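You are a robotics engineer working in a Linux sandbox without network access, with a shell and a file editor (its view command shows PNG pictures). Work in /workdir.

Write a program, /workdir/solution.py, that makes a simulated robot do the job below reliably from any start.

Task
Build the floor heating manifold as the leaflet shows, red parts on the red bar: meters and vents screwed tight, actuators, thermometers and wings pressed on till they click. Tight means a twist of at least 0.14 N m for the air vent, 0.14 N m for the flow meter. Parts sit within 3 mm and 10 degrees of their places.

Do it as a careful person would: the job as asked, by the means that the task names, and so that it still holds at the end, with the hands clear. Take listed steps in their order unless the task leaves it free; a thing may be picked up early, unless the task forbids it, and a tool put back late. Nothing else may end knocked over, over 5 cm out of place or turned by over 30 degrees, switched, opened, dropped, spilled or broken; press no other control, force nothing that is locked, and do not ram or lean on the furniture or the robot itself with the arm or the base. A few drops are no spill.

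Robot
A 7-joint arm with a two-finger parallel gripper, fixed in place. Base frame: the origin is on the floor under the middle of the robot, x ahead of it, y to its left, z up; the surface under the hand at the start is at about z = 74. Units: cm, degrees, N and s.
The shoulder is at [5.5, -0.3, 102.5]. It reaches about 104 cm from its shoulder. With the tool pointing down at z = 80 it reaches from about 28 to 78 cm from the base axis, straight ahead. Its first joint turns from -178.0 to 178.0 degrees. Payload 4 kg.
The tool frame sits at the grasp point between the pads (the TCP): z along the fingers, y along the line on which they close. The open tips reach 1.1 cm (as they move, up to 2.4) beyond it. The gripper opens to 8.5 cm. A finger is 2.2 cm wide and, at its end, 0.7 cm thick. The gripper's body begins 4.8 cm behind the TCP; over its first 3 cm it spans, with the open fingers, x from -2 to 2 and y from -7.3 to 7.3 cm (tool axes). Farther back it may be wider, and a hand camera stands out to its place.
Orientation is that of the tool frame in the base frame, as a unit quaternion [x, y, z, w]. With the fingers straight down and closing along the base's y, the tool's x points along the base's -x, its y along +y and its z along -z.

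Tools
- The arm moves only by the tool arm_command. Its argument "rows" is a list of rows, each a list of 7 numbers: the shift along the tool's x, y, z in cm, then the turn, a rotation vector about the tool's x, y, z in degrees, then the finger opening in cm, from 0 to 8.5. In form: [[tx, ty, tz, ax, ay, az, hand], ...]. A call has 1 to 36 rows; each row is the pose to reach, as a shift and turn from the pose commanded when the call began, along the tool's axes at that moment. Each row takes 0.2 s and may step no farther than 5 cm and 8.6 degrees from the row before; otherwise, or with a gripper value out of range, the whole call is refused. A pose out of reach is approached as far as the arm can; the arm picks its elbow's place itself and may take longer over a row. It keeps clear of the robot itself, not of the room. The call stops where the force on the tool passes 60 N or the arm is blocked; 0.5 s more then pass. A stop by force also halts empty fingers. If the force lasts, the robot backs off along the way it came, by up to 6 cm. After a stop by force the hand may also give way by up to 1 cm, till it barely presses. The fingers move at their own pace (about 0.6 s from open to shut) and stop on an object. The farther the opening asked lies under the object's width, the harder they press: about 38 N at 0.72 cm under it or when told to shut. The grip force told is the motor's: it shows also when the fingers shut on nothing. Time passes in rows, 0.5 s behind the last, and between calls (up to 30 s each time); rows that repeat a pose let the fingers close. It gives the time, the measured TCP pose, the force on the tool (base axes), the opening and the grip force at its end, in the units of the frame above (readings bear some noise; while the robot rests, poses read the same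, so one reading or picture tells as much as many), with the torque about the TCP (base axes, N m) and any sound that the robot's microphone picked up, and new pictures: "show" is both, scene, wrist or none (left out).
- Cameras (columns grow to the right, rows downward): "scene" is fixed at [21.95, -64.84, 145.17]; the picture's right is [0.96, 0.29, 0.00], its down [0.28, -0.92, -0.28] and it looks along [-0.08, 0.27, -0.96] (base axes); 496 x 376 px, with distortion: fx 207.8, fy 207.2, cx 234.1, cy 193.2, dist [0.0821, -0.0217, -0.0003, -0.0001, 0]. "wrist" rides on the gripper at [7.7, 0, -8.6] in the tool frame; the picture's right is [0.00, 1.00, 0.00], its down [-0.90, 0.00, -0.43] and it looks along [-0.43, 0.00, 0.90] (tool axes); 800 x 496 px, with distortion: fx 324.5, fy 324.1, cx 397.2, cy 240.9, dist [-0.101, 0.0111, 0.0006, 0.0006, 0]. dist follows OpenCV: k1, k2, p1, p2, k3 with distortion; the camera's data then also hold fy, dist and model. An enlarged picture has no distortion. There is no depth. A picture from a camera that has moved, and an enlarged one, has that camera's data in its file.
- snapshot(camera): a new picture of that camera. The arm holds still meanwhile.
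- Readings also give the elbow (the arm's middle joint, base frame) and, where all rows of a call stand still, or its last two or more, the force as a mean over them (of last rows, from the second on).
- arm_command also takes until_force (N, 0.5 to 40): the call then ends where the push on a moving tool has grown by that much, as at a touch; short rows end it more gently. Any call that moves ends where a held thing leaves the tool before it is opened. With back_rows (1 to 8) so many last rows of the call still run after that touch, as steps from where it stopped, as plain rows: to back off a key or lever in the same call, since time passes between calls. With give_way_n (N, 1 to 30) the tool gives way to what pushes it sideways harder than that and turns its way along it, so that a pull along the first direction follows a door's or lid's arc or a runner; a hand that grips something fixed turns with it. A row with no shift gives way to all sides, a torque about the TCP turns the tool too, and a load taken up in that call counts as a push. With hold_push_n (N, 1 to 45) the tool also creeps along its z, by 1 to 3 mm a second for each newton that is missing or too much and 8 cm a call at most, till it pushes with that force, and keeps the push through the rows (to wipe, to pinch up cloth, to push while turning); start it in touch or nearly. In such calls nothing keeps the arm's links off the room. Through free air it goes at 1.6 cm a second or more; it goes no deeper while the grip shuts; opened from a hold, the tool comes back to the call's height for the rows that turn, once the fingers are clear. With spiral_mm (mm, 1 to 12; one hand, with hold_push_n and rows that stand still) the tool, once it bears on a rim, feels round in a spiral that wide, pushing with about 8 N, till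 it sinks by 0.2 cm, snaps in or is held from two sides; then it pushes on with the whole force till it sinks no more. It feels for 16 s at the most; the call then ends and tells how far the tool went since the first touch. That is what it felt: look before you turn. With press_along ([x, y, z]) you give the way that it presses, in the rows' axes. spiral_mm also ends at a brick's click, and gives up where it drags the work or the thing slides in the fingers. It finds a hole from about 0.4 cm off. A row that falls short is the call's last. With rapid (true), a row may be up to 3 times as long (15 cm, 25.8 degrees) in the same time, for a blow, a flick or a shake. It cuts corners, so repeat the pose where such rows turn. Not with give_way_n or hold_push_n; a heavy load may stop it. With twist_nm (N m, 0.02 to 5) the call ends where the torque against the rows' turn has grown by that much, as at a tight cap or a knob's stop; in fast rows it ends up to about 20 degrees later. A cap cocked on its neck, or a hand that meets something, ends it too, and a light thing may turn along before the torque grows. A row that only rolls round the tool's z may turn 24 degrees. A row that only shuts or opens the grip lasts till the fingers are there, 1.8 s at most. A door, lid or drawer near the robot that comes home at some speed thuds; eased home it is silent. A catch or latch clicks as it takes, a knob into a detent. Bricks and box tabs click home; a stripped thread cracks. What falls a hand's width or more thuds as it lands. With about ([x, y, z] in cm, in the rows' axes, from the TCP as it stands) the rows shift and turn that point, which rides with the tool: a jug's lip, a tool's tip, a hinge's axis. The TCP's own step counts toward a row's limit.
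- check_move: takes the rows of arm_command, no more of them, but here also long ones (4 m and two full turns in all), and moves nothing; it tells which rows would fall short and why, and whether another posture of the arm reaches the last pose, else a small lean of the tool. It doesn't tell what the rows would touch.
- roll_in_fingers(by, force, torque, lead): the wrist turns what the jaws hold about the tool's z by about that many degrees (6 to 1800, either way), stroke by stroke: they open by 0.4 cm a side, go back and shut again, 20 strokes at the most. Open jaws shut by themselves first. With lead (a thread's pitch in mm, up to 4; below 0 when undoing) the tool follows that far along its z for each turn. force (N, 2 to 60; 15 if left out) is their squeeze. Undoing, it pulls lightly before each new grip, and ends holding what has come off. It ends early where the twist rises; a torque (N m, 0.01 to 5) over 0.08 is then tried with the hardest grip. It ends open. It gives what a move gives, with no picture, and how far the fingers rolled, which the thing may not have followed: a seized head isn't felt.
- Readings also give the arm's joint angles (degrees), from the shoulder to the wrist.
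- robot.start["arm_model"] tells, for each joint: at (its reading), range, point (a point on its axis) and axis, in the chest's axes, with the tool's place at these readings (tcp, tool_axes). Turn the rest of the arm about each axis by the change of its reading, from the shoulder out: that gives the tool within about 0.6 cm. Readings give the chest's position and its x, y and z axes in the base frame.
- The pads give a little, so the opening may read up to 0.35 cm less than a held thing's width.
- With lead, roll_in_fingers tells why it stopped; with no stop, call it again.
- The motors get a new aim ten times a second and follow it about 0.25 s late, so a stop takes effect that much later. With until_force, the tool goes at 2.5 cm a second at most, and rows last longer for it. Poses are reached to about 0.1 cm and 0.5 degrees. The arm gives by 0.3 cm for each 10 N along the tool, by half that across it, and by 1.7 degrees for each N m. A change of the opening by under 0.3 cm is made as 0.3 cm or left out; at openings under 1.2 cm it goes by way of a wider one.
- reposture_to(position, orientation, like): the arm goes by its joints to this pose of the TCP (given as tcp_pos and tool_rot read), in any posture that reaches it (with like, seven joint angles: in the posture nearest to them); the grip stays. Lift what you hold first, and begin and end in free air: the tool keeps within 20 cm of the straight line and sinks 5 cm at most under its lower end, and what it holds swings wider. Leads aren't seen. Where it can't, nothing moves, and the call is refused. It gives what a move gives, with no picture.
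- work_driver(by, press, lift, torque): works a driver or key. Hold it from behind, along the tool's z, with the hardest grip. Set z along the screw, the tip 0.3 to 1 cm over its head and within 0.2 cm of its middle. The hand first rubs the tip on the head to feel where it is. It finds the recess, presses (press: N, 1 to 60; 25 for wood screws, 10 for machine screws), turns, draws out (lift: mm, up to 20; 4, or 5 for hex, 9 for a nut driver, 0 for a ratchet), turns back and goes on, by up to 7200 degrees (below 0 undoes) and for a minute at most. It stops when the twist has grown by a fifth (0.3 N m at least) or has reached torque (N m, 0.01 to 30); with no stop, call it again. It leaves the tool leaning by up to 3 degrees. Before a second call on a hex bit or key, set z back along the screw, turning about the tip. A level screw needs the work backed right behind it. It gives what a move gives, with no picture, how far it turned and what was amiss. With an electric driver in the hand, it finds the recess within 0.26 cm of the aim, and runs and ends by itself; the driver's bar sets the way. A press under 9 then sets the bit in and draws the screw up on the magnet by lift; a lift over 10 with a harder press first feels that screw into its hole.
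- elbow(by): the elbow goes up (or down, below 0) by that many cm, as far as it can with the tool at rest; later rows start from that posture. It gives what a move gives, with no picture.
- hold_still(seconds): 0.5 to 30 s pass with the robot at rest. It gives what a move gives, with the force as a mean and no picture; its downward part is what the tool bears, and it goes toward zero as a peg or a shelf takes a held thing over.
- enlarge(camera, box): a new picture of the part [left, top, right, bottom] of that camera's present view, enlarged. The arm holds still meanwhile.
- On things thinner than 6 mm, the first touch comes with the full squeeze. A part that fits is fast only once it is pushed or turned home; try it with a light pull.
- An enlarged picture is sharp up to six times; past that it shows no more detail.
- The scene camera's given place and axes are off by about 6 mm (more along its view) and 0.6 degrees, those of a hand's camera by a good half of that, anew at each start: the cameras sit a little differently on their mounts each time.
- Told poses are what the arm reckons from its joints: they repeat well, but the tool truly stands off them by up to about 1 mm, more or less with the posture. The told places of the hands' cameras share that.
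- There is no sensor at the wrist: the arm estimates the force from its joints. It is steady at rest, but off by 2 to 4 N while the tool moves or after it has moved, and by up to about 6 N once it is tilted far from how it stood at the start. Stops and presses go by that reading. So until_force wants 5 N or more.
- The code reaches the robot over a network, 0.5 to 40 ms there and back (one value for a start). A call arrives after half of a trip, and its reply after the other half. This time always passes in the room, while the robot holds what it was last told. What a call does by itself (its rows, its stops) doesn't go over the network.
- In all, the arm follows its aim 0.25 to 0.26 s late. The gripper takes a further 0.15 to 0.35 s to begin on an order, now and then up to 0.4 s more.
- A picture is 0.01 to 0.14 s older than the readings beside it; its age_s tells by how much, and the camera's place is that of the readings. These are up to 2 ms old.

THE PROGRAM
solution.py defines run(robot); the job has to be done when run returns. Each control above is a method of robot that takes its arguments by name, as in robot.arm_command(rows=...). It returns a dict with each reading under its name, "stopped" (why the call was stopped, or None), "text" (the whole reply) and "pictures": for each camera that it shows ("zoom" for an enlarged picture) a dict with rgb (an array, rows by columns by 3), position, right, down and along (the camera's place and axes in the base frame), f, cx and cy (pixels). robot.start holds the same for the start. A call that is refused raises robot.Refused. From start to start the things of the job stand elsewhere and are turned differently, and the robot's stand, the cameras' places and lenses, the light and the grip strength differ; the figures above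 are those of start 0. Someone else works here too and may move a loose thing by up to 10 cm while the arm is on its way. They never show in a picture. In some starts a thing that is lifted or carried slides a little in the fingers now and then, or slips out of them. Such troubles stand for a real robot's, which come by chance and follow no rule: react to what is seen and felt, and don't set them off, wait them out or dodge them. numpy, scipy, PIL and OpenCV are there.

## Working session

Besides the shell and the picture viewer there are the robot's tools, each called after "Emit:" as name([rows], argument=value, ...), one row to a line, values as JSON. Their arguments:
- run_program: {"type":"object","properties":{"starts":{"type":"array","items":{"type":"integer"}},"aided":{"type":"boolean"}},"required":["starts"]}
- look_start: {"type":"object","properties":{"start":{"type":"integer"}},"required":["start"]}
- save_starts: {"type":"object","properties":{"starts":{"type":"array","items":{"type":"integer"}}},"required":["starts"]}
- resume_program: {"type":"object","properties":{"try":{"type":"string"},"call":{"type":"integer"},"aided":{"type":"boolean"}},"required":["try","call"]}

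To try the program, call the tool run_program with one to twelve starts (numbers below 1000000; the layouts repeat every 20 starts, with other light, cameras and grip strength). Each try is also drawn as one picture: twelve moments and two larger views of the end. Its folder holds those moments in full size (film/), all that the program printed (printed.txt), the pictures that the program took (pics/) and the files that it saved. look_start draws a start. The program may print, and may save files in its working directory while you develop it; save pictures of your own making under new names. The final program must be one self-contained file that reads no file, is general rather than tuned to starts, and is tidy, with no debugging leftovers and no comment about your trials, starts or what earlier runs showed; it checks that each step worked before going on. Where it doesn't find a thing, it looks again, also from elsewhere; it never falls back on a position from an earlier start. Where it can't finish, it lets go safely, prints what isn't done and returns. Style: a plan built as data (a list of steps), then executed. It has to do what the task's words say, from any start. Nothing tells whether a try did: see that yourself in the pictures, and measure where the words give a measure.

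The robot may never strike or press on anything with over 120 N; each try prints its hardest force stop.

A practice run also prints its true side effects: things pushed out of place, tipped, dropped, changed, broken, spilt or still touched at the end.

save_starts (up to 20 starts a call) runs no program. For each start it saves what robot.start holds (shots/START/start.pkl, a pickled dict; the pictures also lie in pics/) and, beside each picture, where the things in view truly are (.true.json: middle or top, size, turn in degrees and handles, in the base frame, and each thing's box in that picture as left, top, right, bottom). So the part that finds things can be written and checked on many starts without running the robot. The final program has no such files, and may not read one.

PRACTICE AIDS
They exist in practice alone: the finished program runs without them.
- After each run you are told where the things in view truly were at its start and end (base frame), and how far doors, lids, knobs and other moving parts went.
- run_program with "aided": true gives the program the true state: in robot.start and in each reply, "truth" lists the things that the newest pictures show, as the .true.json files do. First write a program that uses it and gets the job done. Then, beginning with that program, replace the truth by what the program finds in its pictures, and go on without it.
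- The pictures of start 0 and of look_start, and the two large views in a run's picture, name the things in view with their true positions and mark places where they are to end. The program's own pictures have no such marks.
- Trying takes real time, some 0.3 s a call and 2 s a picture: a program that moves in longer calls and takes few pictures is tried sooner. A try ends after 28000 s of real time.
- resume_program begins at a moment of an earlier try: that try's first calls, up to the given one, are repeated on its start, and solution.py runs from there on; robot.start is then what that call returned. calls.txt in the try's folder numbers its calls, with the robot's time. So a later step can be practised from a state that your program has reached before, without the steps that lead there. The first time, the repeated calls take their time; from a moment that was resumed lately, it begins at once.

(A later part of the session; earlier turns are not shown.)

```bash
cd /workdir; for f in runs/018_start*/log.txt; do awk -v f=${f:14:2} '/FORCED/{fo=$1} / NOTE /{t=$2} / PLAN /{p=$0} /slipped out/{ if ($1-fo>3) {match(p,/\] tilt.*/); print f, $1, "dt", $2-t, substr(p,RSTART,90), "|", substr(prev,15,30)} } /  \. /{prev=$0}' $f; done | sed -E 's/ +/ /g' | cut -c1-200; grep -c " NOTE " runs/018*/log.txt | cut -c15-40 | tr '\n' ' ';  for f in runs/018_start*/log.txt; do awk -v f=${f:14:2} '/ PLAN /{k=$4" "$5} / NOTE /{n=$4} / LOAD /{ if (index($0,",")) {match($0,/moved.*/); print f,$1,k,n,substr($0,RSTART)} }' $f; done | sed -E 's/ +/ /g; s/bias \[[^]]*\]//' | cut -c1-150; sed -n '/^def rest_ups/,$p' dev/src/35_search.py
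```

```text
23 709 dt 5 ] tilt 90 -> [ 61.6 -30.8 74.6] tilt 0 cost 26.0 w 4.0 o 5.6 lean -40 49 | repo [58.57, -29.38, 89.66] F 
23 889 dt 9 ] tilt 101 -> [ 49.7 -31.5 74.6] tilt 0 cost 34.4 w 5.4 o 7.0 lean -45 54 | repo [50.75, -30.51, 86.68] F 
26 607 dt 3 ] tilt 0 -> [39.96 24.85 80.94] tilt 0 cost 1.6 w 3.2 o 4.8 lean 0 0 | arm_ [17.06, 50.58, 88.12] F [
29 47 dt 2 ] tilt 97 -> [56.7 26.72 76.07] tilt 97 cost 31.2 w 2.4 o 4.0 lean 0 0 | arm_ [62.44, 31.53, 85.63] F [
29 84 dt 3 ] tilt 0 -> [ 49.63 -10.86 80.94] tilt 0 cost 2.3 w 2.4 o 4.0 lean 0 0 | arm_ [55.24, 28.28, 85.78] F [
29 180 dt 3 ] tilt 0 -> [ 49.46 -15.86 80.94] tilt 0 cost 6.5 w 2.4 o 4.0 lean 0 0 | arm_ [51.74, 18.16, 85.73] F [
29 541 dt 3 ] tilt 0 -> [ 49.15 -26.43 80.93] tilt 0 cost 1.6 w 3.2 o 4.8 lean 0 0 | arm_ [51.93, 7.32, 88.46] F [0
34 554 dt 13 ] tilt 90 -> [60.9 2.8 74.6] tilt 0 cost 25.2 w 3.2 o 4.8 lean -39 49 | arm_ ('until_force', 12) [61.1
36 49 dt 3 ] tilt 97 -> [ 49.69 -31.49 74.59] tilt 0 cost 28.6 w 2.4 o 3.2 lean -47 49 | arm_ [56.25, -35.42, 91.67] F 
36 71 dt 14 ] tilt 97 -> [ 48.99 -31.49 74.59] tilt 0 cost 32.3 w 2.4 o 4.0 lean -42 54 | arm_ ('until_force', 12) [50.1
36 141 dt 1 ] tilt 97 -> [ 46.16 -32.55 76.07] tilt 97 cost 31.0 w 3.0 o 4.6 lean 0 0 | arm_ [57.17, -33.22, 80.28] F 
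36 178 dt 6 ] tilt 97 -> [ 48.3 -30.09 74.59] tilt 0 cost 28.6 w 2.4 o 4.0 lean -36 59 | arm_ [49.39, -29.08, 84.65] F 
36 216 dt 2 ] tilt 97 -> [ 46.9 -30.79 74.59] tilt 0 cost 27.3 w 2.4 o 4.0 lean 52 -45 | arm_ [46.91, -30.56, 84.4] F [
36 328 dt 2 ] tilt 97 -> [ 49. -31.49 74.59] tilt 0 cost 29.1 w 2.4 o 4.0 lean 57 -40 | arm_ [49.93, -33.05, 84.24] F 
36 738 dt 3 ] tilt 90 -> [ 7.7 -66.5 74.59] tilt 0 cost 27.8 w 4.0 o 5.6 lean 49 -40 | repo [9.56, -82.43, 88.01] F [
20/log.txt:34 21/log.txt:28 22/log.txt:35 23/log.txt:37 26/log.txt:37 29/log.txt:43 32/log.txt:35 33/log.txt:37 34/log.txt:34 36/log.txt:43 38/log.txt:35 39/log.txt:32 20 52 flow meter [0.95] moved [0. 0. 0.] [ 0. 0. -0.]  err [-0.02 -0.03 0.04] tilt 0/1 yaw -20/61.0
20 143 flow meter [0.89] moved [ 0.05 -0.03 0.05] [-0.13 1.11 -0.15]  err [-0.01 -0.07 0.03] tilt 1/0 yaw -20/-108.0
20 292 locking ring [0.87] moved [ 0.06 -0.07 0.01] [ 0.12 -1.07 0. ]  err [ 0.04 -0.02 -0.02] tilt 1/0 yaw -149/153.0
21 55 flow meter [0.96] moved [ 0. 0. -0.] [-0. -0. 0.]  err [-10.68 -4.44 5.9 ] tilt 0/80 yaw -100/46.0
21 342 locking ring [0.92] moved [-0. -0. 0.] [-0. 0. -0.]  err [-0.29 0.07 -0.16] tilt 0/0 yaw -155/166.0
22 145 flow meter [0.95] moved [0.11 0.02 0.05] [-0.02 0.17 -0.03]  err [-11.94 18.26 6.48] tilt 0/97 yaw -20/120.0
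22 239 flow meter [0.97] moved [0.12 0.01 0.09] [0.01 0.31 0.03]  err [-0.03 -0.24 -0.05] tilt 0/0 yaw -20/-38.0
22 464 air vent [0.94] moved [-0.08 0.1 -0.04] [ 0.16 -0.29 0.2 ]  err [-0.17 -0.04 -0.01] tilt 1/0 yaw 80/-155.0
22 748 red thermometer [1.0] moved [-0. 0. 0.] [-0. 0. -1.]  err [-0.13 -0.02 0.03] tilt 0/1 yaw 140/139.0
23 276 flow meter [0.96] moved [ 0. -0. 0.] [-0. -0. 0.]  err [-0.08 -4.95 4.82] tilt 0/0 yaw 90/8.0
23 402 valve insert [0.97] moved [-0.06 -0. 0.26] [ 0.05 0.18 -0. ]  err [-0.19 0.03 -0. ] tilt 0/0 yaw 119/178.0
23 423 valve insert [1.0] moved [ 0. -0.04 0.38] [ 0. 0.57 -0. ]  err [-0.13 0.07 -0.05] tilt 1/0 yaw 180/-56.0
23 556 air vent [0.93] moved [-0.15 0.04 0.13] [-0.07 3.95 0.06]  err [-0.06 -0.03 0.08] tilt 4/4 yaw -100/-59.0
23 572 air vent [0.95] moved [0.04 0.07 0.57] [-0.07 -0.97 0. ]  err [-0.04 0. -0. ] tilt 1/0 yaw -150/-111.0
23 748 actuator [ [0.98] moved [ 0.02 -0.03 1.7 ] [-0.17 -0.55 -0. ]  err [0.01 0.09 0.08] tilt 0/0 yaw 120/15.0
26 70 flow meter [0.96] moved [ 0.1 -0.02 0.01] [-0.03 0.4 -0.05]  err [ -3.83 -10.97 5.98] tilt 0/97 yaw -80/-26.0
26 141 flow meter [0.89] moved [-0. -0. 0.] [ 0. 0. -0.]  err [ 0.05 -0.09 -0.07] tilt 97/97 yaw 79/-15.0
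26 272 flow meter [0.97] moved [ 0.03 -0.03 0.3 ] [-0.15 -0.15 -0. ]  err [-0.01 -0.05 0.07] tilt 0/1 yaw -77/9.0
29 314 flow meter [0.95] moved [-0. 0. 0.] [-0. 0. 0.]  err [ 0.03 -0.01 0.11] tilt 0/1 yaw 20/89.0
29 486 valve insert [0.93] moved [-0.06 0.02 0.23] [-0.16 0.74 -0.06]  err [-0.01 -0.01 0.16] tilt 1/1 yaw -100/-132.0
29 722 actuator [ [0.98] moved [-0.1 0. 1.94] [ 0.05 -0.35 0. ]  err [ 0.07 -0.03 0.07] tilt 0/0 yaw 14/-65.0
29 846 actuator [55.17 [0.94] moved [-0.18 0.1 0.02] [ 0.28 -0.27 0.33]  err [-0.14 -0.12 -0.13] tilt 1/0 yaw -40/40.0
29 913 blue thermometer [0.99] moved [ 0.02 -0.08 0.27] [-0.19 0.33 -2. ]  err [-0.03 0.06 -0. ] tilt 0/0 yaw -89/-90.0
29 936 red wing [0.86] moved [0.05 0.1 0.01] [-0.41 -0.62 -0.26]  err [ 6.61 70.52 3.95] tilt 100/101 yaw -158/33.0
29 973 red wing [0.89] moved [0. 0. 0.] [ 0. -0. 0.]  err [ 4.56 43.3 11.89] tilt 0/101 yaw 89/33.0
32 233 flow meter [0.95] moved [0. 0. 0.] [-0. 0. 0.]  err [-0.03 -0.01 -0.04] tilt 97/97 yaw -114/97.0
33 50 flow meter [0.87] moved [ 0. -0. 0.] [0. 0. 0.]  err [0.05 0. 0.1 ] tilt 0/1 yaw 140/-98.0
33 767 blue thermometer [0.97] moved [-0. -0. 0.] [ 1.99 -0. 3.47]  err [-0.04 -0.04 0.02] tilt 0/1 yaw 96/99.0
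34 215 flow meter [0.96] moved [ 0.11 -0.05 0.16] [ 0.1 -3.16 0.18]  err [-25.79 28.34 -2.41] tilt 3/0 yaw -120/-63.0
34 308 locking ring [0.92] moved [-0.11 0.01 -0.21] [-0.02 -1.42 -0. ]  err [-0.05 -0.16 -0.19] tilt 2/0 yaw -34/-150.0
34 378 valve insert [0.97] moved [-0. -0. 0.32] [-0.02 0.65 0. ]  err [-0.09 -0.08 0.04] tilt 1/0 yaw -154/-133.0
34 535 air vent [0.9] moved [-0. -0. -0.] [-0. 0. 0.]  err [ 0.1 0. -0.02] tilt 90/90 yaw 28/-142.0
34 805 red wing [0.93] moved [-0.22 -0.07 0.06] [-0.76 -0.65 2.47]  err [-60.63 37.74 4.6 ] tilt 2/101 yaw -142/42.0
36 312 flow meter [0.96] moved [ 0.07 -0.04 0.09] [-0.65 -6.28 0.55]  err [19.44 13.21 -4.55] tilt 96/0 yaw 114/20.0
36 669 air vent [0.94] moved [ 0. 0. -0.] [-0. -0. -0.]  err [ 0.05 -0.02 0.1 ] tilt 0/0 yaw -40/12.0
38 69 flow meter [0.98] moved [-0.11 0.05 0.26] [0.01 2.13 0.02]  err [ 0.17 -0.02 -0.27] tilt 2/1 yaw 120/179.0
38 142 flow meter [0.84] moved [-0.31 0.01 0.24] [ 0.12 1.02 -0.22]  err [ 0.15 0.07 -0.31] tilt 96/97 yaw -89/-157.0
38 162 flow meter [0.95] moved [0.1 0.04 0.06] [0. 0.64 0. ]  err [ 0.15 -0.06 -0.02] tilt 1/0 yaw 80/127.0
38 254 flow meter [0.96] moved [0.15 0.01 0.04] [-0.07 0.74 -0.08]  err [-28.68 -20.14 -2.28] tilt 1/0 yaw 100/-148.0
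38 346 locking ring [0.9] moved [-0. -0. 0.] [-0. 0. -0.]  err [ 0. -0.04 -0.04] tilt 0/0 yaw -151/131.0
38 384 locking ring [0.9] moved [-0.11 -0.08 -0.02] [ 0.13 -0.64 0. ]  err [ 0.06 0.01 -0.03] tilt 1/0 yaw -151/-132.0
38 562 air vent [0.97] moved [0. 0. 0.] [ 0. -0. 0.]  err [-0. -0.02 -0.14] tilt 0/0 yaw 80/177.0
38 822 red wing [0.92] moved [ 0.02 0.14 -0.03] [-0.04 0.05 -0. ]  err [54.51 39.33 4.29] tilt 0/101 yaw -20/-178.0
39 69 flow meter [0.94] moved [-0. 0. 0.] [ 0. -0. 0.]  err [-4.73 10.89 5.87] tilt 1/97 yaw -20/101.0
39 140 flow meter [0.88] moved [-0.01 0.05 0.01] [ 0.06 -3.05 0.3 ]  err [0.03 0.12 0.01] tilt 94/97 yaw 155/-17.0
39 159 flow meter [1.0] moved [-0. 0. -0.] [-0. 0. 0.]  err [-0.02 -0.12 -0.03] tilt 0/0 yaw -20/106.0
def rest_ups(kind, top=EY):
    """For each way of resting, the part's upward direction; a round part is rolled `top` up."""
    def azimuths(tilt):
        if kind.round or tilt == 0:
            return [heading(top)]
        return (80, 100, -80, -100) if tilt == kind.lying else (90, -90)

    return [np.sin(np.radians(tilt)) * level(azimuth) + np.cos(np.radians(tilt)) * UP
            for tilt in kind.rests for azimuth in azimuths(tilt)]


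def nearest_rest(part):
    """The part's upward direction in the way of resting that it is nearest to."""
    up = part.pose[2, :3]
    return min(rest_ups(part.kind, up), key=lambda rest: angle_between(rest, up))


def foot(body):
    return apply(body.pose, body.shape.hull)[:, 2].min()


def rested(part, up, floor):
    """The part, turned about its middle till `up` points upward, and set on a floor."""
    now = part.pose[:3, :3] @ up
    axis = unit(np.cross(now, UP) + 1e-9 * EX)
    pose = shift(part.centre) @ turn(axis, angle_between(now, UP)) @ shift(-part.centre) @ part.pose
    return Part(part.shape, raised(pose, floor - foot(Body(part.shape, pose))), part.kind)


def let_down(part, others, table):
    """The part, moved up or down till it lies on the table or on the low things under it."""
    points = apply(part.pose, part.shape.skin[::9])
    starts = (points + 0.25 * unit((part.centre - points) * [1, 1, 0])) * [1, 1, 0] + (table + 3) * UP
    things = [thing for thing in others if not isinstance(thing, Part)]
    depths = np.minimum(cast(things, starts, np.tile(-UP, (len(starts), 1)))[0], 3)
    return Part(part.shape, raised(part.pose, (table + 3 - depths - points[:, 2]).max()), part.kind)


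def resting_attitudes(kind):
    """The ways in which a part may rest, each with its middle over the origin."""
    centred = Part(kind.shape, shift(-kind.shape.centre), kind)
    return [turn(UP, yaw) @ rested(centred, up, 0).pose for up in rest_ups(kind) if up[1] > -0.1
            for yaw in (range(0, 360, 24) if abs(up[2]) < 0.99 else range(0, 1 if kind.round else 180, 26))]


def guess_parts(views, votes, kind, count, grid, table, least):
    """Likely poses of a kind of part around the patches of its colour, with their votes."""
    patches = [cv2.dilate((ballot[kind.colour] > least).astype(np.uint8), np.ones((9, 9))) + 1
               for ballot in votes]
    mask = np.any([ground_map(views, patches, grid + height * UP)[0] > 1.3
                   for height in np.arange(1, kind.length + 0.5, 1.5)], 0)
    places = grid[cv2.dilate(mask.astype(np.uint8), disc(2)) > 0]
    parts = [Part(kind.shape, body.pose, kind) for body in
             scan(views, votes, kind.shape, resting_attitudes(kind), places, 0.45, 4 * count + 8, 2)]
    return [(settle(views, votes, part, [0.45, 0.45, 0.35, 9, 9, 10], 0.3, table)[0], part) for part in parts]


def find_parts(views, wanted, others, centre, half, table):
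    """Finds loose parts near a place; `wanted` tells how many of each kind there can be."""
    votes, found, wanted = votes_without(views, others), [], dict(wanted)
    grid = ground_grid(centre, half, 0.8, table + 0.4)
    for least in (40, 20):
        guesses = [guess for kind, count in wanted.items() if count > 0
                   for guess in guess_parts(views, votes, kind, count, grid, table, least)]
        while guesses := sorted((guess for guess in guesses if guess[0] > 0 < wanted[guess[1].kind]),
                                key=lambda guess: guess[0]):
            score, best = guesses.pop()
            rivals = [part for votes_for, part in guesses[::-1]
                      if votes_for > 0.8 * score and np.linalg.norm(part.centre - best.centre) < 1.5]
            part = best_rated([rate_part(views, votes, guess, [*others, *found], table)
                               for guess in [best, *rivals[:2]]], 0.45)
            if part is not None:
                found.append(part)
                wanted[part.kind] -= 1
                for view, ballot in zip(views, votes):
                    covered = view.covered([part], 0.05)
                    ballot[:, covered] = np.minimum(ballot[:, covered], -10)
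                guesses = [(support(views, votes, guess.shape, guess.pose, 0.3)[0][0], guess)
                           for _, guess in guesses]
    return found


def rate_part(views, votes, guess, others, table):
    """Fits a guess at a loose part, freely and as resting flat; returns merit, share and part."""
    def rate(part, spread, bonus):
        share = fit(views, [part], others, spread, (0.3, 0.15))
        got, most = (value[0] for value in support(views, votes, part.shape, part.pose, 0.15))
        return bonus * share * (got + 0.3 * most), share if got > 0.1 * most else 0, part

    part = Part(guess.shape, guess.pose, guess.kind)
    settle(views, votes, part, [0.15, 0.15, 0.2, 4, 4, 4], 0.15, table)
    ratings = [rate(part, 0.5 * FREE, 1)]
    if part.kind is LOCKING_RING and part.tilt > 90:
        part.pose = part.pose @ shift(part.kind.length * UP) @ FLIP
    for up in rest_ups(part.kind, part.pose[2, :3]):
        if up[2] == 1 or angle_between(up, part.pose[2, :3]) < 45:
            flat = let_down(rested(part, up, table), others, table)
            ratings.append(rate(flat, [0.5, 0.5, 0.03, 0.1, 0.1, 8], 1.08))
    return max(ratings, key=lambda rating: rating[0])
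```

```bash
cd /workdir; wc -l dev/src/*.py; cat dev/build.sh; cat dev/src/00_head.py dev/src/25_plan.py
```

```text
   120 dev/src/00_head.py
   184 dev/src/10_solid.py
   113 dev/src/20_things.py
   107 dev/src/25_plan.py
   329 dev/src/30_vision.py
   264 dev/src/35_search.py
    94 dev/src/40_kin.py
   377 dev/src/45_relief.py
   198 dev/src/50_arm.py
   488 dev/src/60_fitter.py
  2274 total
#!/bin/bash
cd /workdir; cat dev/src/*.py > solution.py
if [ "$1" != final ]; then cat dev/hooks.py >> solution.py; [ -n "$1" ] && echo "$1" >> solution.py; fi
python -c "import solution" && wc -l solution.py; rm -rf __pycache__
"""Builds the floor heating manifold in the order of its leaflet.

The hand camera is calibrated on the manifold's bores. Parts are found by fitting solid models to
enlarged pictures. Each part is gripped in a way that also lets it be set upright on its place,
measured again in the fingers, put on by touch, then screwed or pressed home and looked at.
Units: cm, degrees, N.
"""
from collections import Counter
from contextlib import suppress
from dataclasses import dataclass, field, replace
from functools import cached_property, lru_cache
from itertools import cycle, product

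import cv2
import numpy as np
from scipy.ndimage import gaussian_filter, gaussian_filter1d, maximum_filter
from scipy.optimize import least_squares
from scipy.spatial.transform import Rotation

cv2.setNumThreads(1)

EX, EY, UP = np.eye(3)


class Trouble(Exception):
    """A step did not work out; it may be tried again."""


class Refusal(Trouble):
    """The robot would not make a move."""


class Dropped(Trouble):
    """The held part has left the fingers."""


# ---------------------------------------------------------------------------------------------
# Poses (4 x 4 matrices; all helpers also take stacks of them)
# ---------------------------------------------------------------------------------------------

def unit(v):
    v = np.asarray(v, float)
    return v / np.maximum(np.linalg.norm(v, axis=-1, keepdims=True), 1e-12)


def wrap(angle, period=360.0):
    return (angle + period / 2) % period - period / 2


def heading(v):
    v = np.asarray(v)
    return np.degrees(np.arctan2(v[..., 1], v[..., 0]))


def level(angle):
    """The horizontal unit vector with this heading."""
    return np.array([np.cos(np.radians(angle)), np.sin(np.radians(angle)), 0.0])


def angle_between(a, b):
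    return np.degrees(np.arccos(np.clip((unit(a) * unit(b)).sum(-1), -1, 1)))


def shift(v):
    v = np.asarray(v, float)
    pose = np.tile(np.eye(4), v.shape[:-1] + (1, 1))
    pose[..., :3, 3] = v
    return pose


def turn(axis, angle):
    """The rotation about a unit axis through the origin."""
    a = np.radians(np.asarray(angle, float))[..., None, None]
    k = np.zeros((4, 4))
    k[:3, :3] = np.cross(np.eye(3), axis)
    return np.eye(4) + np.sin(a) * k + (1 - np.cos(a)) * (k @ k)


def make_pose(rotation, position):
    pose = shift(position)
    pose[..., :3, :3] = rotation
    return pose


def twist(x):
    """The pose of a shift (cm) and a rotation vector (degrees)."""
    return make_pose(Rotation.from_rotvec(x[..., 3:], degrees=True).as_matrix(), x[..., :3])


def untwist(pose):
    return np.r_[pose[:3, 3], Rotation.from_matrix(pose[:3, :3]).as_rotvec(degrees=True)]


def inverse(pose):
    return np.linalg.inv(pose)


def apply(pose, points):
    return np.asarray(points, float) @ np.swapaxes(pose[..., :3, :3], -1, -2) + (
        pose[..., None, :3, 3] if pose.ndim > 2 else pose[:3, 3])


def raised(pose, height):
    return shift(height * UP) @ pose


def near(a, b, distance=0.18, angle=1.0):
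    """Whether two poses, or those of two stacks, are about the same."""
    turned = np.linalg.norm((a - b)[..., :3, :3], axis=(-2, -1)) / np.sqrt(2)
    return (np.linalg.norm((a - b)[..., :3, 3], axis=-1) < distance) & (np.degrees(turned) < angle)


FLIP = turn(EY, 180)


def hand_down(facing, lean=0.0):
    """The tool pointing down, its camera on the side opposite to `facing`; it leans that way."""
    return turn(UP, facing) @ turn(EY, -lean) @ FLIP


# ---------------------------------------------------------------------------------------------
# The parts and the plan
# ---------------------------------------------------------------------------------------------

@dataclass(frozen=True)
class Grip:
    """A stretch of a part's axis at which the pads can take it, and the part's width there.

    With an azimuth, the pads must close in that direction (0 is along the part's y).
    """
    width: float
    low: float
    high: float
    azimuth: float = None


@dataclass(eq=False)
class Kind:
    """`rests` holds the tilts at which it stays on a flat floor; `tip` where the tips end in a
    grip from above; `colour` is what it is searched by."""
    name: str
    shape: Shape
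    colour: int
    rests: tuple
    tip: float
    grip: Grip
    side_grip: Grip = None

    @property
    def length(self):
        return self.shape.hull[:, 2].max()

    @property
    def lying(self):
        """The tilt at which it rests on its side."""
        return min(self.rests, key=lambda tilt: abs(tilt - 90))

    @property
    def round(self):
        return self.grip.azimuth is None


@dataclass(eq=False)
class Part(Body):
    kind: Kind = None


NAMES = {RED: "red", BLUE: "blue"}
FLOW_METER = Kind("flow meter", METER, BRASS, (0, 97), 1.15, Grip(2.44, 0.88, 2.24))
LOCKING_RING = Kind("locking ring", RING, RED, (0, 90), 0.3, Grip(2.95, 0, 1.2))
VALVE_INSERT = Kind("valve insert", INSERT, BRASS, (0, 90), 1.2, Grip(2.27, 0.85, 2.2))
AIR_VENT = Kind("air vent", VENT, BRASS, (0, 90), 2.6, Grip(3.2, 1.24, 4.39))
VALVE_ACTUATOR = Kind("actuator", ACTUATOR, BLUE, (0, 90, 180), 2.6, Grip(4.0, 0, 4.8))
THERMOMETERS = {colour: Kind(f"{name} thermometer", THERMOMETER[colour], colour, (0, 45, 90, 180), 1.4,
                             Grip(4.0, 1.23, 2.7)) for colour, name in NAMES.items()}
WINGS = {colour: Kind(f"{name} wing", WING[colour], colour, (0, 101, 130), 0.35,
                      Grip(1.84, 0, 1.58, 0), Grip(5.4, 1.6, 1.95, 90)) for colour, name in NAMES.items()}


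@dataclass(eq=False)
class Step:
    """A part, the tray that it comes in, its place on the manifold and how it is fixed there.

    Heights of its underside: `entry` where it meets its seat, `home` where it ends. `slack` is
    how far it must slide in to count as entered. `tips` tells with what opening, and at what
    height on the part, the fingertips can press on it; `turns` the ways in which it may point.
    """
    kind: Kind
    tray: int
    place: tuple
    fixing: str
    entry: float
    home: float
    slack: float
    tips: tuple = None
    turns: tuple = None
    part: Part = field(default=None, init=False)
    hand: np.ndarray = field(default=None, init=False)
    fast: bool = field(default=False, init=False)
    moves: int = field(default=0, init=False)

    @property
    def sweep(self):
        """How far the hand rolls either way while it fixes the part."""
        return 50 if self.fixing == "screw" else 0

    def seat(self, manifold):
        return manifold.pose @ shift([*self.place, self.home])

    def __str__(self):
        return f"{self.kind.name} at {self.place[0]:g} cm on the {'red' if self.place[1] < 0 else 'blue'} bar"


def leaflet_steps():
    bars = ((RED, -BAR), (BLUE, BAR))
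    return [
        *(Step(FLOW_METER, RED, (x, -BAR), "screw", PORT_TOP, 6.95, 0.12) for x in MIDDLE_PORTS),
        *(Step(LOCKING_RING, RED, (x, -BAR), "lay", 13.05, 9.19, 1.0, (1.9, 1.2)) for x in MIDDLE_PORTS),
        *(Step(VALVE_INSERT, BLUE, (x, BAR), "push", PORT_TOP, 6.9, 0.12, (0.9, 2.22)) for x in MIDDLE_PORTS),
        *(Step(AIR_VENT, tray, (END_PORT, y), "screw", PORT_TOP, 6.92, 0.12) for tray, y in bars),
        *(Step(VALVE_ACTUATOR, BLUE, (x, BAR), "click", 9.8, 6.85, 2.3, (0, 5.6)) for x in MIDDLE_PORTS),
        *(Step(THERMOMETERS[tray], tray, (FIRST_PORT, y), "click", PORT_TOP, 6.92, 0.05, (0, 2.76), (0,))
          for tray, y in bars),
        *(Step(WINGS[tray], tray, (STEM, y), "click", 8.2, 7.2, 0.1, (0, 1.88), (0, 180)) for tray, y in bars),
    ]
```

```bash
cd /workdir; cat dev/src/35_search.py
```

```text
def disc(radius):
    return cv2.getStructuringElement(cv2.MORPH_ELLIPSE, (2 * radius + 1, 2 * radius + 1))


def ground_grid(centre, half, step, height):
    ticks = np.arange(-half, half + step / 2, step)
    x, y = np.meshgrid(centre[0] + ticks, centre[1] + ticks, indexing="ij")
    return np.stack([x, y, np.full_like(x, height)], -1)


def ground_map(views, images, grid):
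    """The mean of what the views' images show at the grid's points; zeros count as unseen."""
    total, count = np.zeros((2, *grid.shape[:2]))
    for view, image in zip(views, images):
        pixels = view.project(grid)
        value = view.read(image.astype(np.float32), pixels) * view.within(pixels)
        total, count = total + value, count + (value != 0)
    return total / np.maximum(count, 1), count


def coloured_places(views, votes, colour, grid, least=-40):
    """The grid's points at which the views show this colour."""
    mean, count = ground_map(views, [ballot[colour] for ballot in votes], grid)
    return grid[(mean > least) & (count > 0)]


def scan(views, votes, shape, attitudes, places, step, keep, apart):
    """The best-supported poses among all attitudes at all places, unlike each other."""
    if not len(places):
        return []
    scores = np.zeros((len(attitudes), len(places)))
    tiles = np.unique((places - places.min(0)) // 35, axis=0, return_inverse=True)[1].ravel()
    for tile in (tiles == index for index in range(tiles.max() + 1)):
        for row, attitude in zip(scores, attitudes):
            got, most = support(views, votes, shape, shift(places[tile]) @ attitude, step)
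            row[tile] = got + 0.25 * most
    centres = places + np.array([apply(attitude, shape.centre) for attitude in attitudes])[:, None]
    bodies = []
    while len(bodies) < keep and scores.max() > 0:
        a, p = np.unravel_index(scores.argmax(), scores.shape)
        bodies.append(Body(shape, shift(places[p]) @ attitudes[a]))
        alike = np.array([np.abs(other - attitudes[a])[:3, :3].max() < 0.75 for other in attitudes])
        scores[alike[:, None] & (np.linalg.norm(centres - centres[a, p], axis=-1) < apart)] = 0
    return bodies


def rate_upright(views, votes, body, others, step):
    """Fits a guess at a thing that stands on the table; returns its merit and matched share."""
    settle(views, votes, body, [1.2 * step, 1.2 * step, 0, 0, 0, 4], step / 2)
    share = fit(views, [body], others, LEVEL, (step, step / 2), step=step)
    got, most = support(views, votes, body.shape, body.pose, step / 2)
    return share * (got[0] + 0.25 * most[0]), share, body


def best_rated(ratings, least):
    _, share, body = max(ratings, key=lambda rating: rating[0], default=(0, 0, None))
    return body if share > least else None


def find_manifold(views, table):
    """Finds the bare manifold in one of the views, going out from its blue band."""
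    band, ratings = np.array([-7.7, BAR, 6.8]), []
    attitudes = [turn(UP, yaw) @ shift(-band) for yaw in range(0, 360, 6)]
    for view in views:
        grid = ground_grid(view.origin, 45, 0.7, table + band[2])
        places = coloured_places([view], [view.votes], BLUE, grid, 0)
        ratings += [rate_upright([view], [view.votes], guess, [], 0.6)
                    for guess in scan([view], [view.votes], MANIFOLD, attitudes, places, 0.8, 2, 3)]
    return best_rated(ratings, 0.45)


def find_leaflet(views, manifold):
    """Finds the leaflet's stand, somewhere beyond the manifold."""
    votes = votes_without(views, [manifold])
    for ballot in votes:
        paper = cv2.morphologyEx(ballot[WHITE].astype(np.int16), cv2.MORPH_CLOSE, np.ones((21, 21)))
        ballot[WHITE] = np.where(ballot[WHITE] != 0, paper, 0)
    places = ground_grid(manifold.centre, 48, 3, manifold.pose[2, 3]).reshape(-1, 3)
    places = places[np.hypot(*places[:, :2].T) > np.hypot(*manifold.centre[:2]) + 8]
    attitudes = [turn(UP, heading(manifold.centre) + yaw) for yaw in range(-70, 71, 10)]
    return best_rated([rate_upright(views, votes, guess, [manifold], 2)
                       for guess in scan(views, votes, LEAFLET, attitudes, places, 3, 8, 8)], 0.4)


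def find_rag(views, others, table):
    """Points on the table that an orange cloth covers in every view."""
    images = []
    for view in views:
        u, v, _ = view.balanced()
        orange = (u > 0.3) & (v > 0.05) & (v < u + 0.1)
        images.append(np.where(view.covered([*others, view.fingers]), 0, np.where(orange, 1, -1)))
    grid = ground_grid((25, 0), 100, 1, table + 3)
    cloth = cv2.morphologyEx((ground_map(views, images, grid)[0] > 0.3).astype(np.uint8),
                             cv2.MORPH_OPEN, np.ones((3, 3)))
    return grid[cv2.dilate(cloth, np.ones((3, 3))) > 0]


def edge_map(views, others, grid):
    """The edges on a level plane, as complex numbers with twice the angle of their normals."""
    total, count = np.zeros(grid.shape[:2], np.complex64), np.zeros(grid.shape[:2], np.uint8)
    for view in views:
        pixels = np.array([view.project(row) for row in grid], np.float32)
        hidden = view.read(view.covered([*others, view.fingers], 0.6).astype(np.uint8), pixels)
        seen = view.within(pixels, 4) & (hidden == 0)
        image = np.log(view.read(cv2.GaussianBlur(view.rgb, (0, 0), 0.6), pixels).astype(np.float32) + 30)
        edge = sum(((cv2.Sobel(band, -1, 0, 1) + 1j * cv2.Sobel(band, -1, 1, 0)) / 8) ** 2
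                   for band in cv2.split(image)) / 3
        size = np.sqrt(np.abs(edge)) + 1e-6
        total += seen * edge / size / (size + 0.03)
        count += seen
    return total / np.maximum(count, 1)


def tray_lines(colour):
    """Points (as complex numbers) and normals of a tray's rim and of its holders' tops."""
    rim, holders = [], []
    for inset in (0, RIM_WIDTH):
        x, y = TRAY_HALF - inset
        corners = np.array([x + 1j * y, 1j * y - x, -x - 1j * y, x - 1j * y])
        rim += [(a + t * (b - a), 1j * (b - a) / abs(b - a))
                for a, b in zip(corners, np.roll(corners, 1)) for t in np.linspace(0.03, 0.97, 25)]
    for x, y in HOLDERS[colour]:
        holders += [(x + 1j * y + radius * out, out) for radius in (0.87, 1.5)
                    for out in np.exp(2j * np.pi * np.arange(16) / 16)]
    return np.array(rim).T, np.array(holders).T


def find_tray(views, colour, others, centre, half, table):
    """Finds a tray by its rim and its holders; returns it with the strength of the match."""
    step = 0.2
    grid = ground_grid(centre, half + 20, step, table + TRAY_RIM)
    edges, corner = edge_map(views, others, grid), complex(*grid[0, 0, :2])
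    blurred = gaussian_filter(edges, 2).astype(np.complex64)
    rim, holders = tray_lines(colour)

    def strength(image, lines, tries):
        spin = np.exp(1j * np.radians(tries[:, 2:]))
        at = (tries[:, :1] + 1j * tries[:, 1:2] + spin * lines[0] - corner) / step
        i, j = (np.clip(np.rint(part), 0, len(image) - 1).astype(int) for part in (at.real, at.imag))
        return (image[i, j] / (spin * lines[1]) ** 2).real.mean(1)

    guesses, coarse = [], blurred[::3, ::3]
    for yaw in range(0, 180, 3):
        spin, kernel = np.exp(1j * np.radians(yaw)), np.zeros((65, 65), np.complex64)
        at = spin * rim[0] / (3 * step) + 32.5 * (1 + 1j)
        np.add.at(kernel, (at.real.astype(int), at.imag.astype(int)), (spin * rim[1]) ** 2)
        score = sum(cv2.filter2D(part(coarse).copy(), -1, part(kernel).copy(),
                                 borderType=cv2.BORDER_CONSTANT) for part in (np.real, np.imag))
        peaks = np.argwhere((score == cv2.dilate(score, np.ones((15, 15)))) & (score > 0.6 * score.max()))
        guesses += [(score[i, j], *grid[3 * i, 3 * j, :2], yaw) for i, j in peaks]
    rated, draws = [], np.random.default_rng(0).normal(size=(8, 60, 3))
    for _, x, y, yaw in sorted(guesses, reverse=True)[:10]:
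        for guess in ([x, y, yaw + quarter] for quarter in (0, 180)):
            for draw, spread in zip(draws, np.geomspace(0.4, 0.05, len(draws))):
                tries = guess + draw * spread * [1, 1, 4]
                score = strength(edges, rim, tries) + strength(edges, holders, tries)
                guess = tries[np.argsort(-score)[:6]].mean(0)
            rated.append((strength(edges, rim, guess[None])[0] * strength(edges, holders, guess[None])[0],
                          *guess))
    score, x, y, yaw = max(rated, default=(0, 0, 0, 0))
    return Body(TRAY[colour], shift([x, y, table]) @ turn(UP, yaw)), np.sqrt(max(score, 0))


def rest_ups(kind, top=EY):
    """For each way of resting, the part's upward direction; a round part is rolled `top` up."""
    def azimuths(tilt):
        if kind.round or tilt == 0:
            return [heading(top)]
        return (80, 100, -80, -100) if tilt == kind.lying else (90, -90)

    return [np.sin(np.radians(tilt)) * level(azimuth) + np.cos(np.radians(tilt)) * UP
            for tilt in kind.rests for azimuth in azimuths(tilt)]


def nearest_rest(part):
    """The part's upward direction in the way of resting that it is nearest to."""
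    up = part.pose[2, :3]
    return min(rest_ups(part.kind, up), key=lambda rest: angle_between(rest, up))


def foot(body):
    return apply(body.pose, body.shape.hull)[:, 2].min()


def rested(part, up, floor):
    """The part, turned about its middle till `up` points upward, and set on a floor."""
    now = part.pose[:3, :3] @ up
    axis = unit(np.cross(now, UP) + 1e-9 * EX)
    pose = shift(part.centre) @ turn(axis, angle_between(now, UP)) @ shift(-part.centre) @ part.pose
    return Part(part.shape, raised(pose, floor - foot(Body(part.shape, pose))), part.kind)


def let_down(part, others, table):
    """The part, moved up or down till it lies on the table or on the low things under it."""
    points = apply(part.pose, part.shape.skin[::9])
    starts = (points + 0.25 * unit((part.centre - points) * [1, 1, 0])) * [1, 1, 0] + (table + 3) * UP
    things = [thing for thing in others if not isinstance(thing, Part)]
    depths = np.minimum(cast(things, starts, np.tile(-UP, (len(starts), 1)))[0], 3)
    return Part(part.shape, raised(part.pose, (table + 3 - depths - points[:, 2]).max()), part.kind)


def resting_attitudes(kind):
    """The ways in which a part may rest, each with its middle over the origin."""
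    centred = Part(kind.shape, shift(-kind.shape.centre), kind)
    return [turn(UP, yaw) @ rested(centred, up, 0).pose for up in rest_ups(kind) if up[1] > -0.1
            for yaw in (range(0, 360, 24) if abs(up[2]) < 0.99 else range(0, 1 if kind.round else 180, 26))]


def guess_parts(views, votes, kind, count, grid, table, least):
    """Likely poses of a kind of part around the patches of its colour, with their votes."""
    patches = [cv2.dilate((ballot[kind.colour] > least).astype(np.uint8), np.ones((9, 9))) + 1
               for ballot in votes]
    mask = np.any([ground_map(views, patches, grid + height * UP)[0] > 1.3
                   for height in np.arange(1, kind.length + 0.5, 1.5)], 0)
    places = grid[cv2.dilate(mask.astype(np.uint8), disc(2)) > 0]
    parts = [Part(kind.shape, body.pose, kind) for body in
             scan(views, votes, kind.shape, resting_attitudes(kind), places, 0.45, 4 * count + 8, 2)]
    return [(settle(views, votes, part, [0.45, 0.45, 0.35, 9, 9, 10], 0.3, table)[0], part) for part in parts]


def find_parts(views, wanted, others, centre, half, table):
    """Finds loose parts near a place; `wanted` tells how many of each kind there can be."""
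    votes, found, wanted = votes_without(views, others), [], dict(wanted)
    grid = ground_grid(centre, half, 0.8, table + 0.4)
    for least in (40, 20):
        guesses = [guess for kind, count in wanted.items() if count > 0
                   for guess in guess_parts(views, votes, kind, count, grid, table, least)]
        while guesses := sorted((guess for guess in guesses if guess[0] > 0 < wanted[guess[1].kind]),
                                key=lambda guess: guess[0]):
            score, best = guesses.pop()
            rivals = [part for votes_for, part in guesses[::-1]
                      if votes_for > 0.8 * score and np.linalg.norm(part.centre - best.centre) < 1.5]
            part = best_rated([rate_part(views, votes, guess, [*others, *found], table)
                               for guess in [best, *rivals[:2]]], 0.45)
            if part is not None:
                found.append(part)
                wanted[part.kind] -= 1
                for view, ballot in zip(views, votes):
                    covered = view.covered([part], 0.05)
                    ballot[:, covered] = np.minimum(ballot[:, covered], -10)
                guesses = [(support(views, votes, guess.shape, guess.pose, 0.3)[0][0], guess)
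                           for _, guess in guesses]
    return found


def rate_part(views, votes, guess, others, table):
    """Fits a guess at a loose part, freely and as resting flat; returns merit, share and part."""
    def rate(part, spread, bonus):
        share = fit(views, [part], others, spread, (0.3, 0.15))
        got, most = (value[0] for value in support(views, votes, part.shape, part.pose, 0.15))
        return bonus * share * (got + 0.3 * most), share if got > 0.1 * most else 0, part

    part = Part(guess.shape, guess.pose, guess.kind)
    settle(views, votes, part, [0.15, 0.15, 0.2, 4, 4, 4], 0.15, table)
    ratings = [rate(part, 0.5 * FREE, 1)]
    if part.kind is LOCKING_RING and part.tilt > 90:
        part.pose = part.pose @ shift(part.kind.length * UP) @ FLIP
    for up in rest_ups(part.kind, part.pose[2, :3]):
        if up[2] == 1 or angle_between(up, part.pose[2, :3]) < 45:
            flat = let_down(rested(part, up, table), others, table)
            ratings.append(rate(flat, [0.5, 0.5, 0.03, 0.1, 0.1, 8], 1.08))
    return max(ratings, key=lambda rating: rating[0])
```

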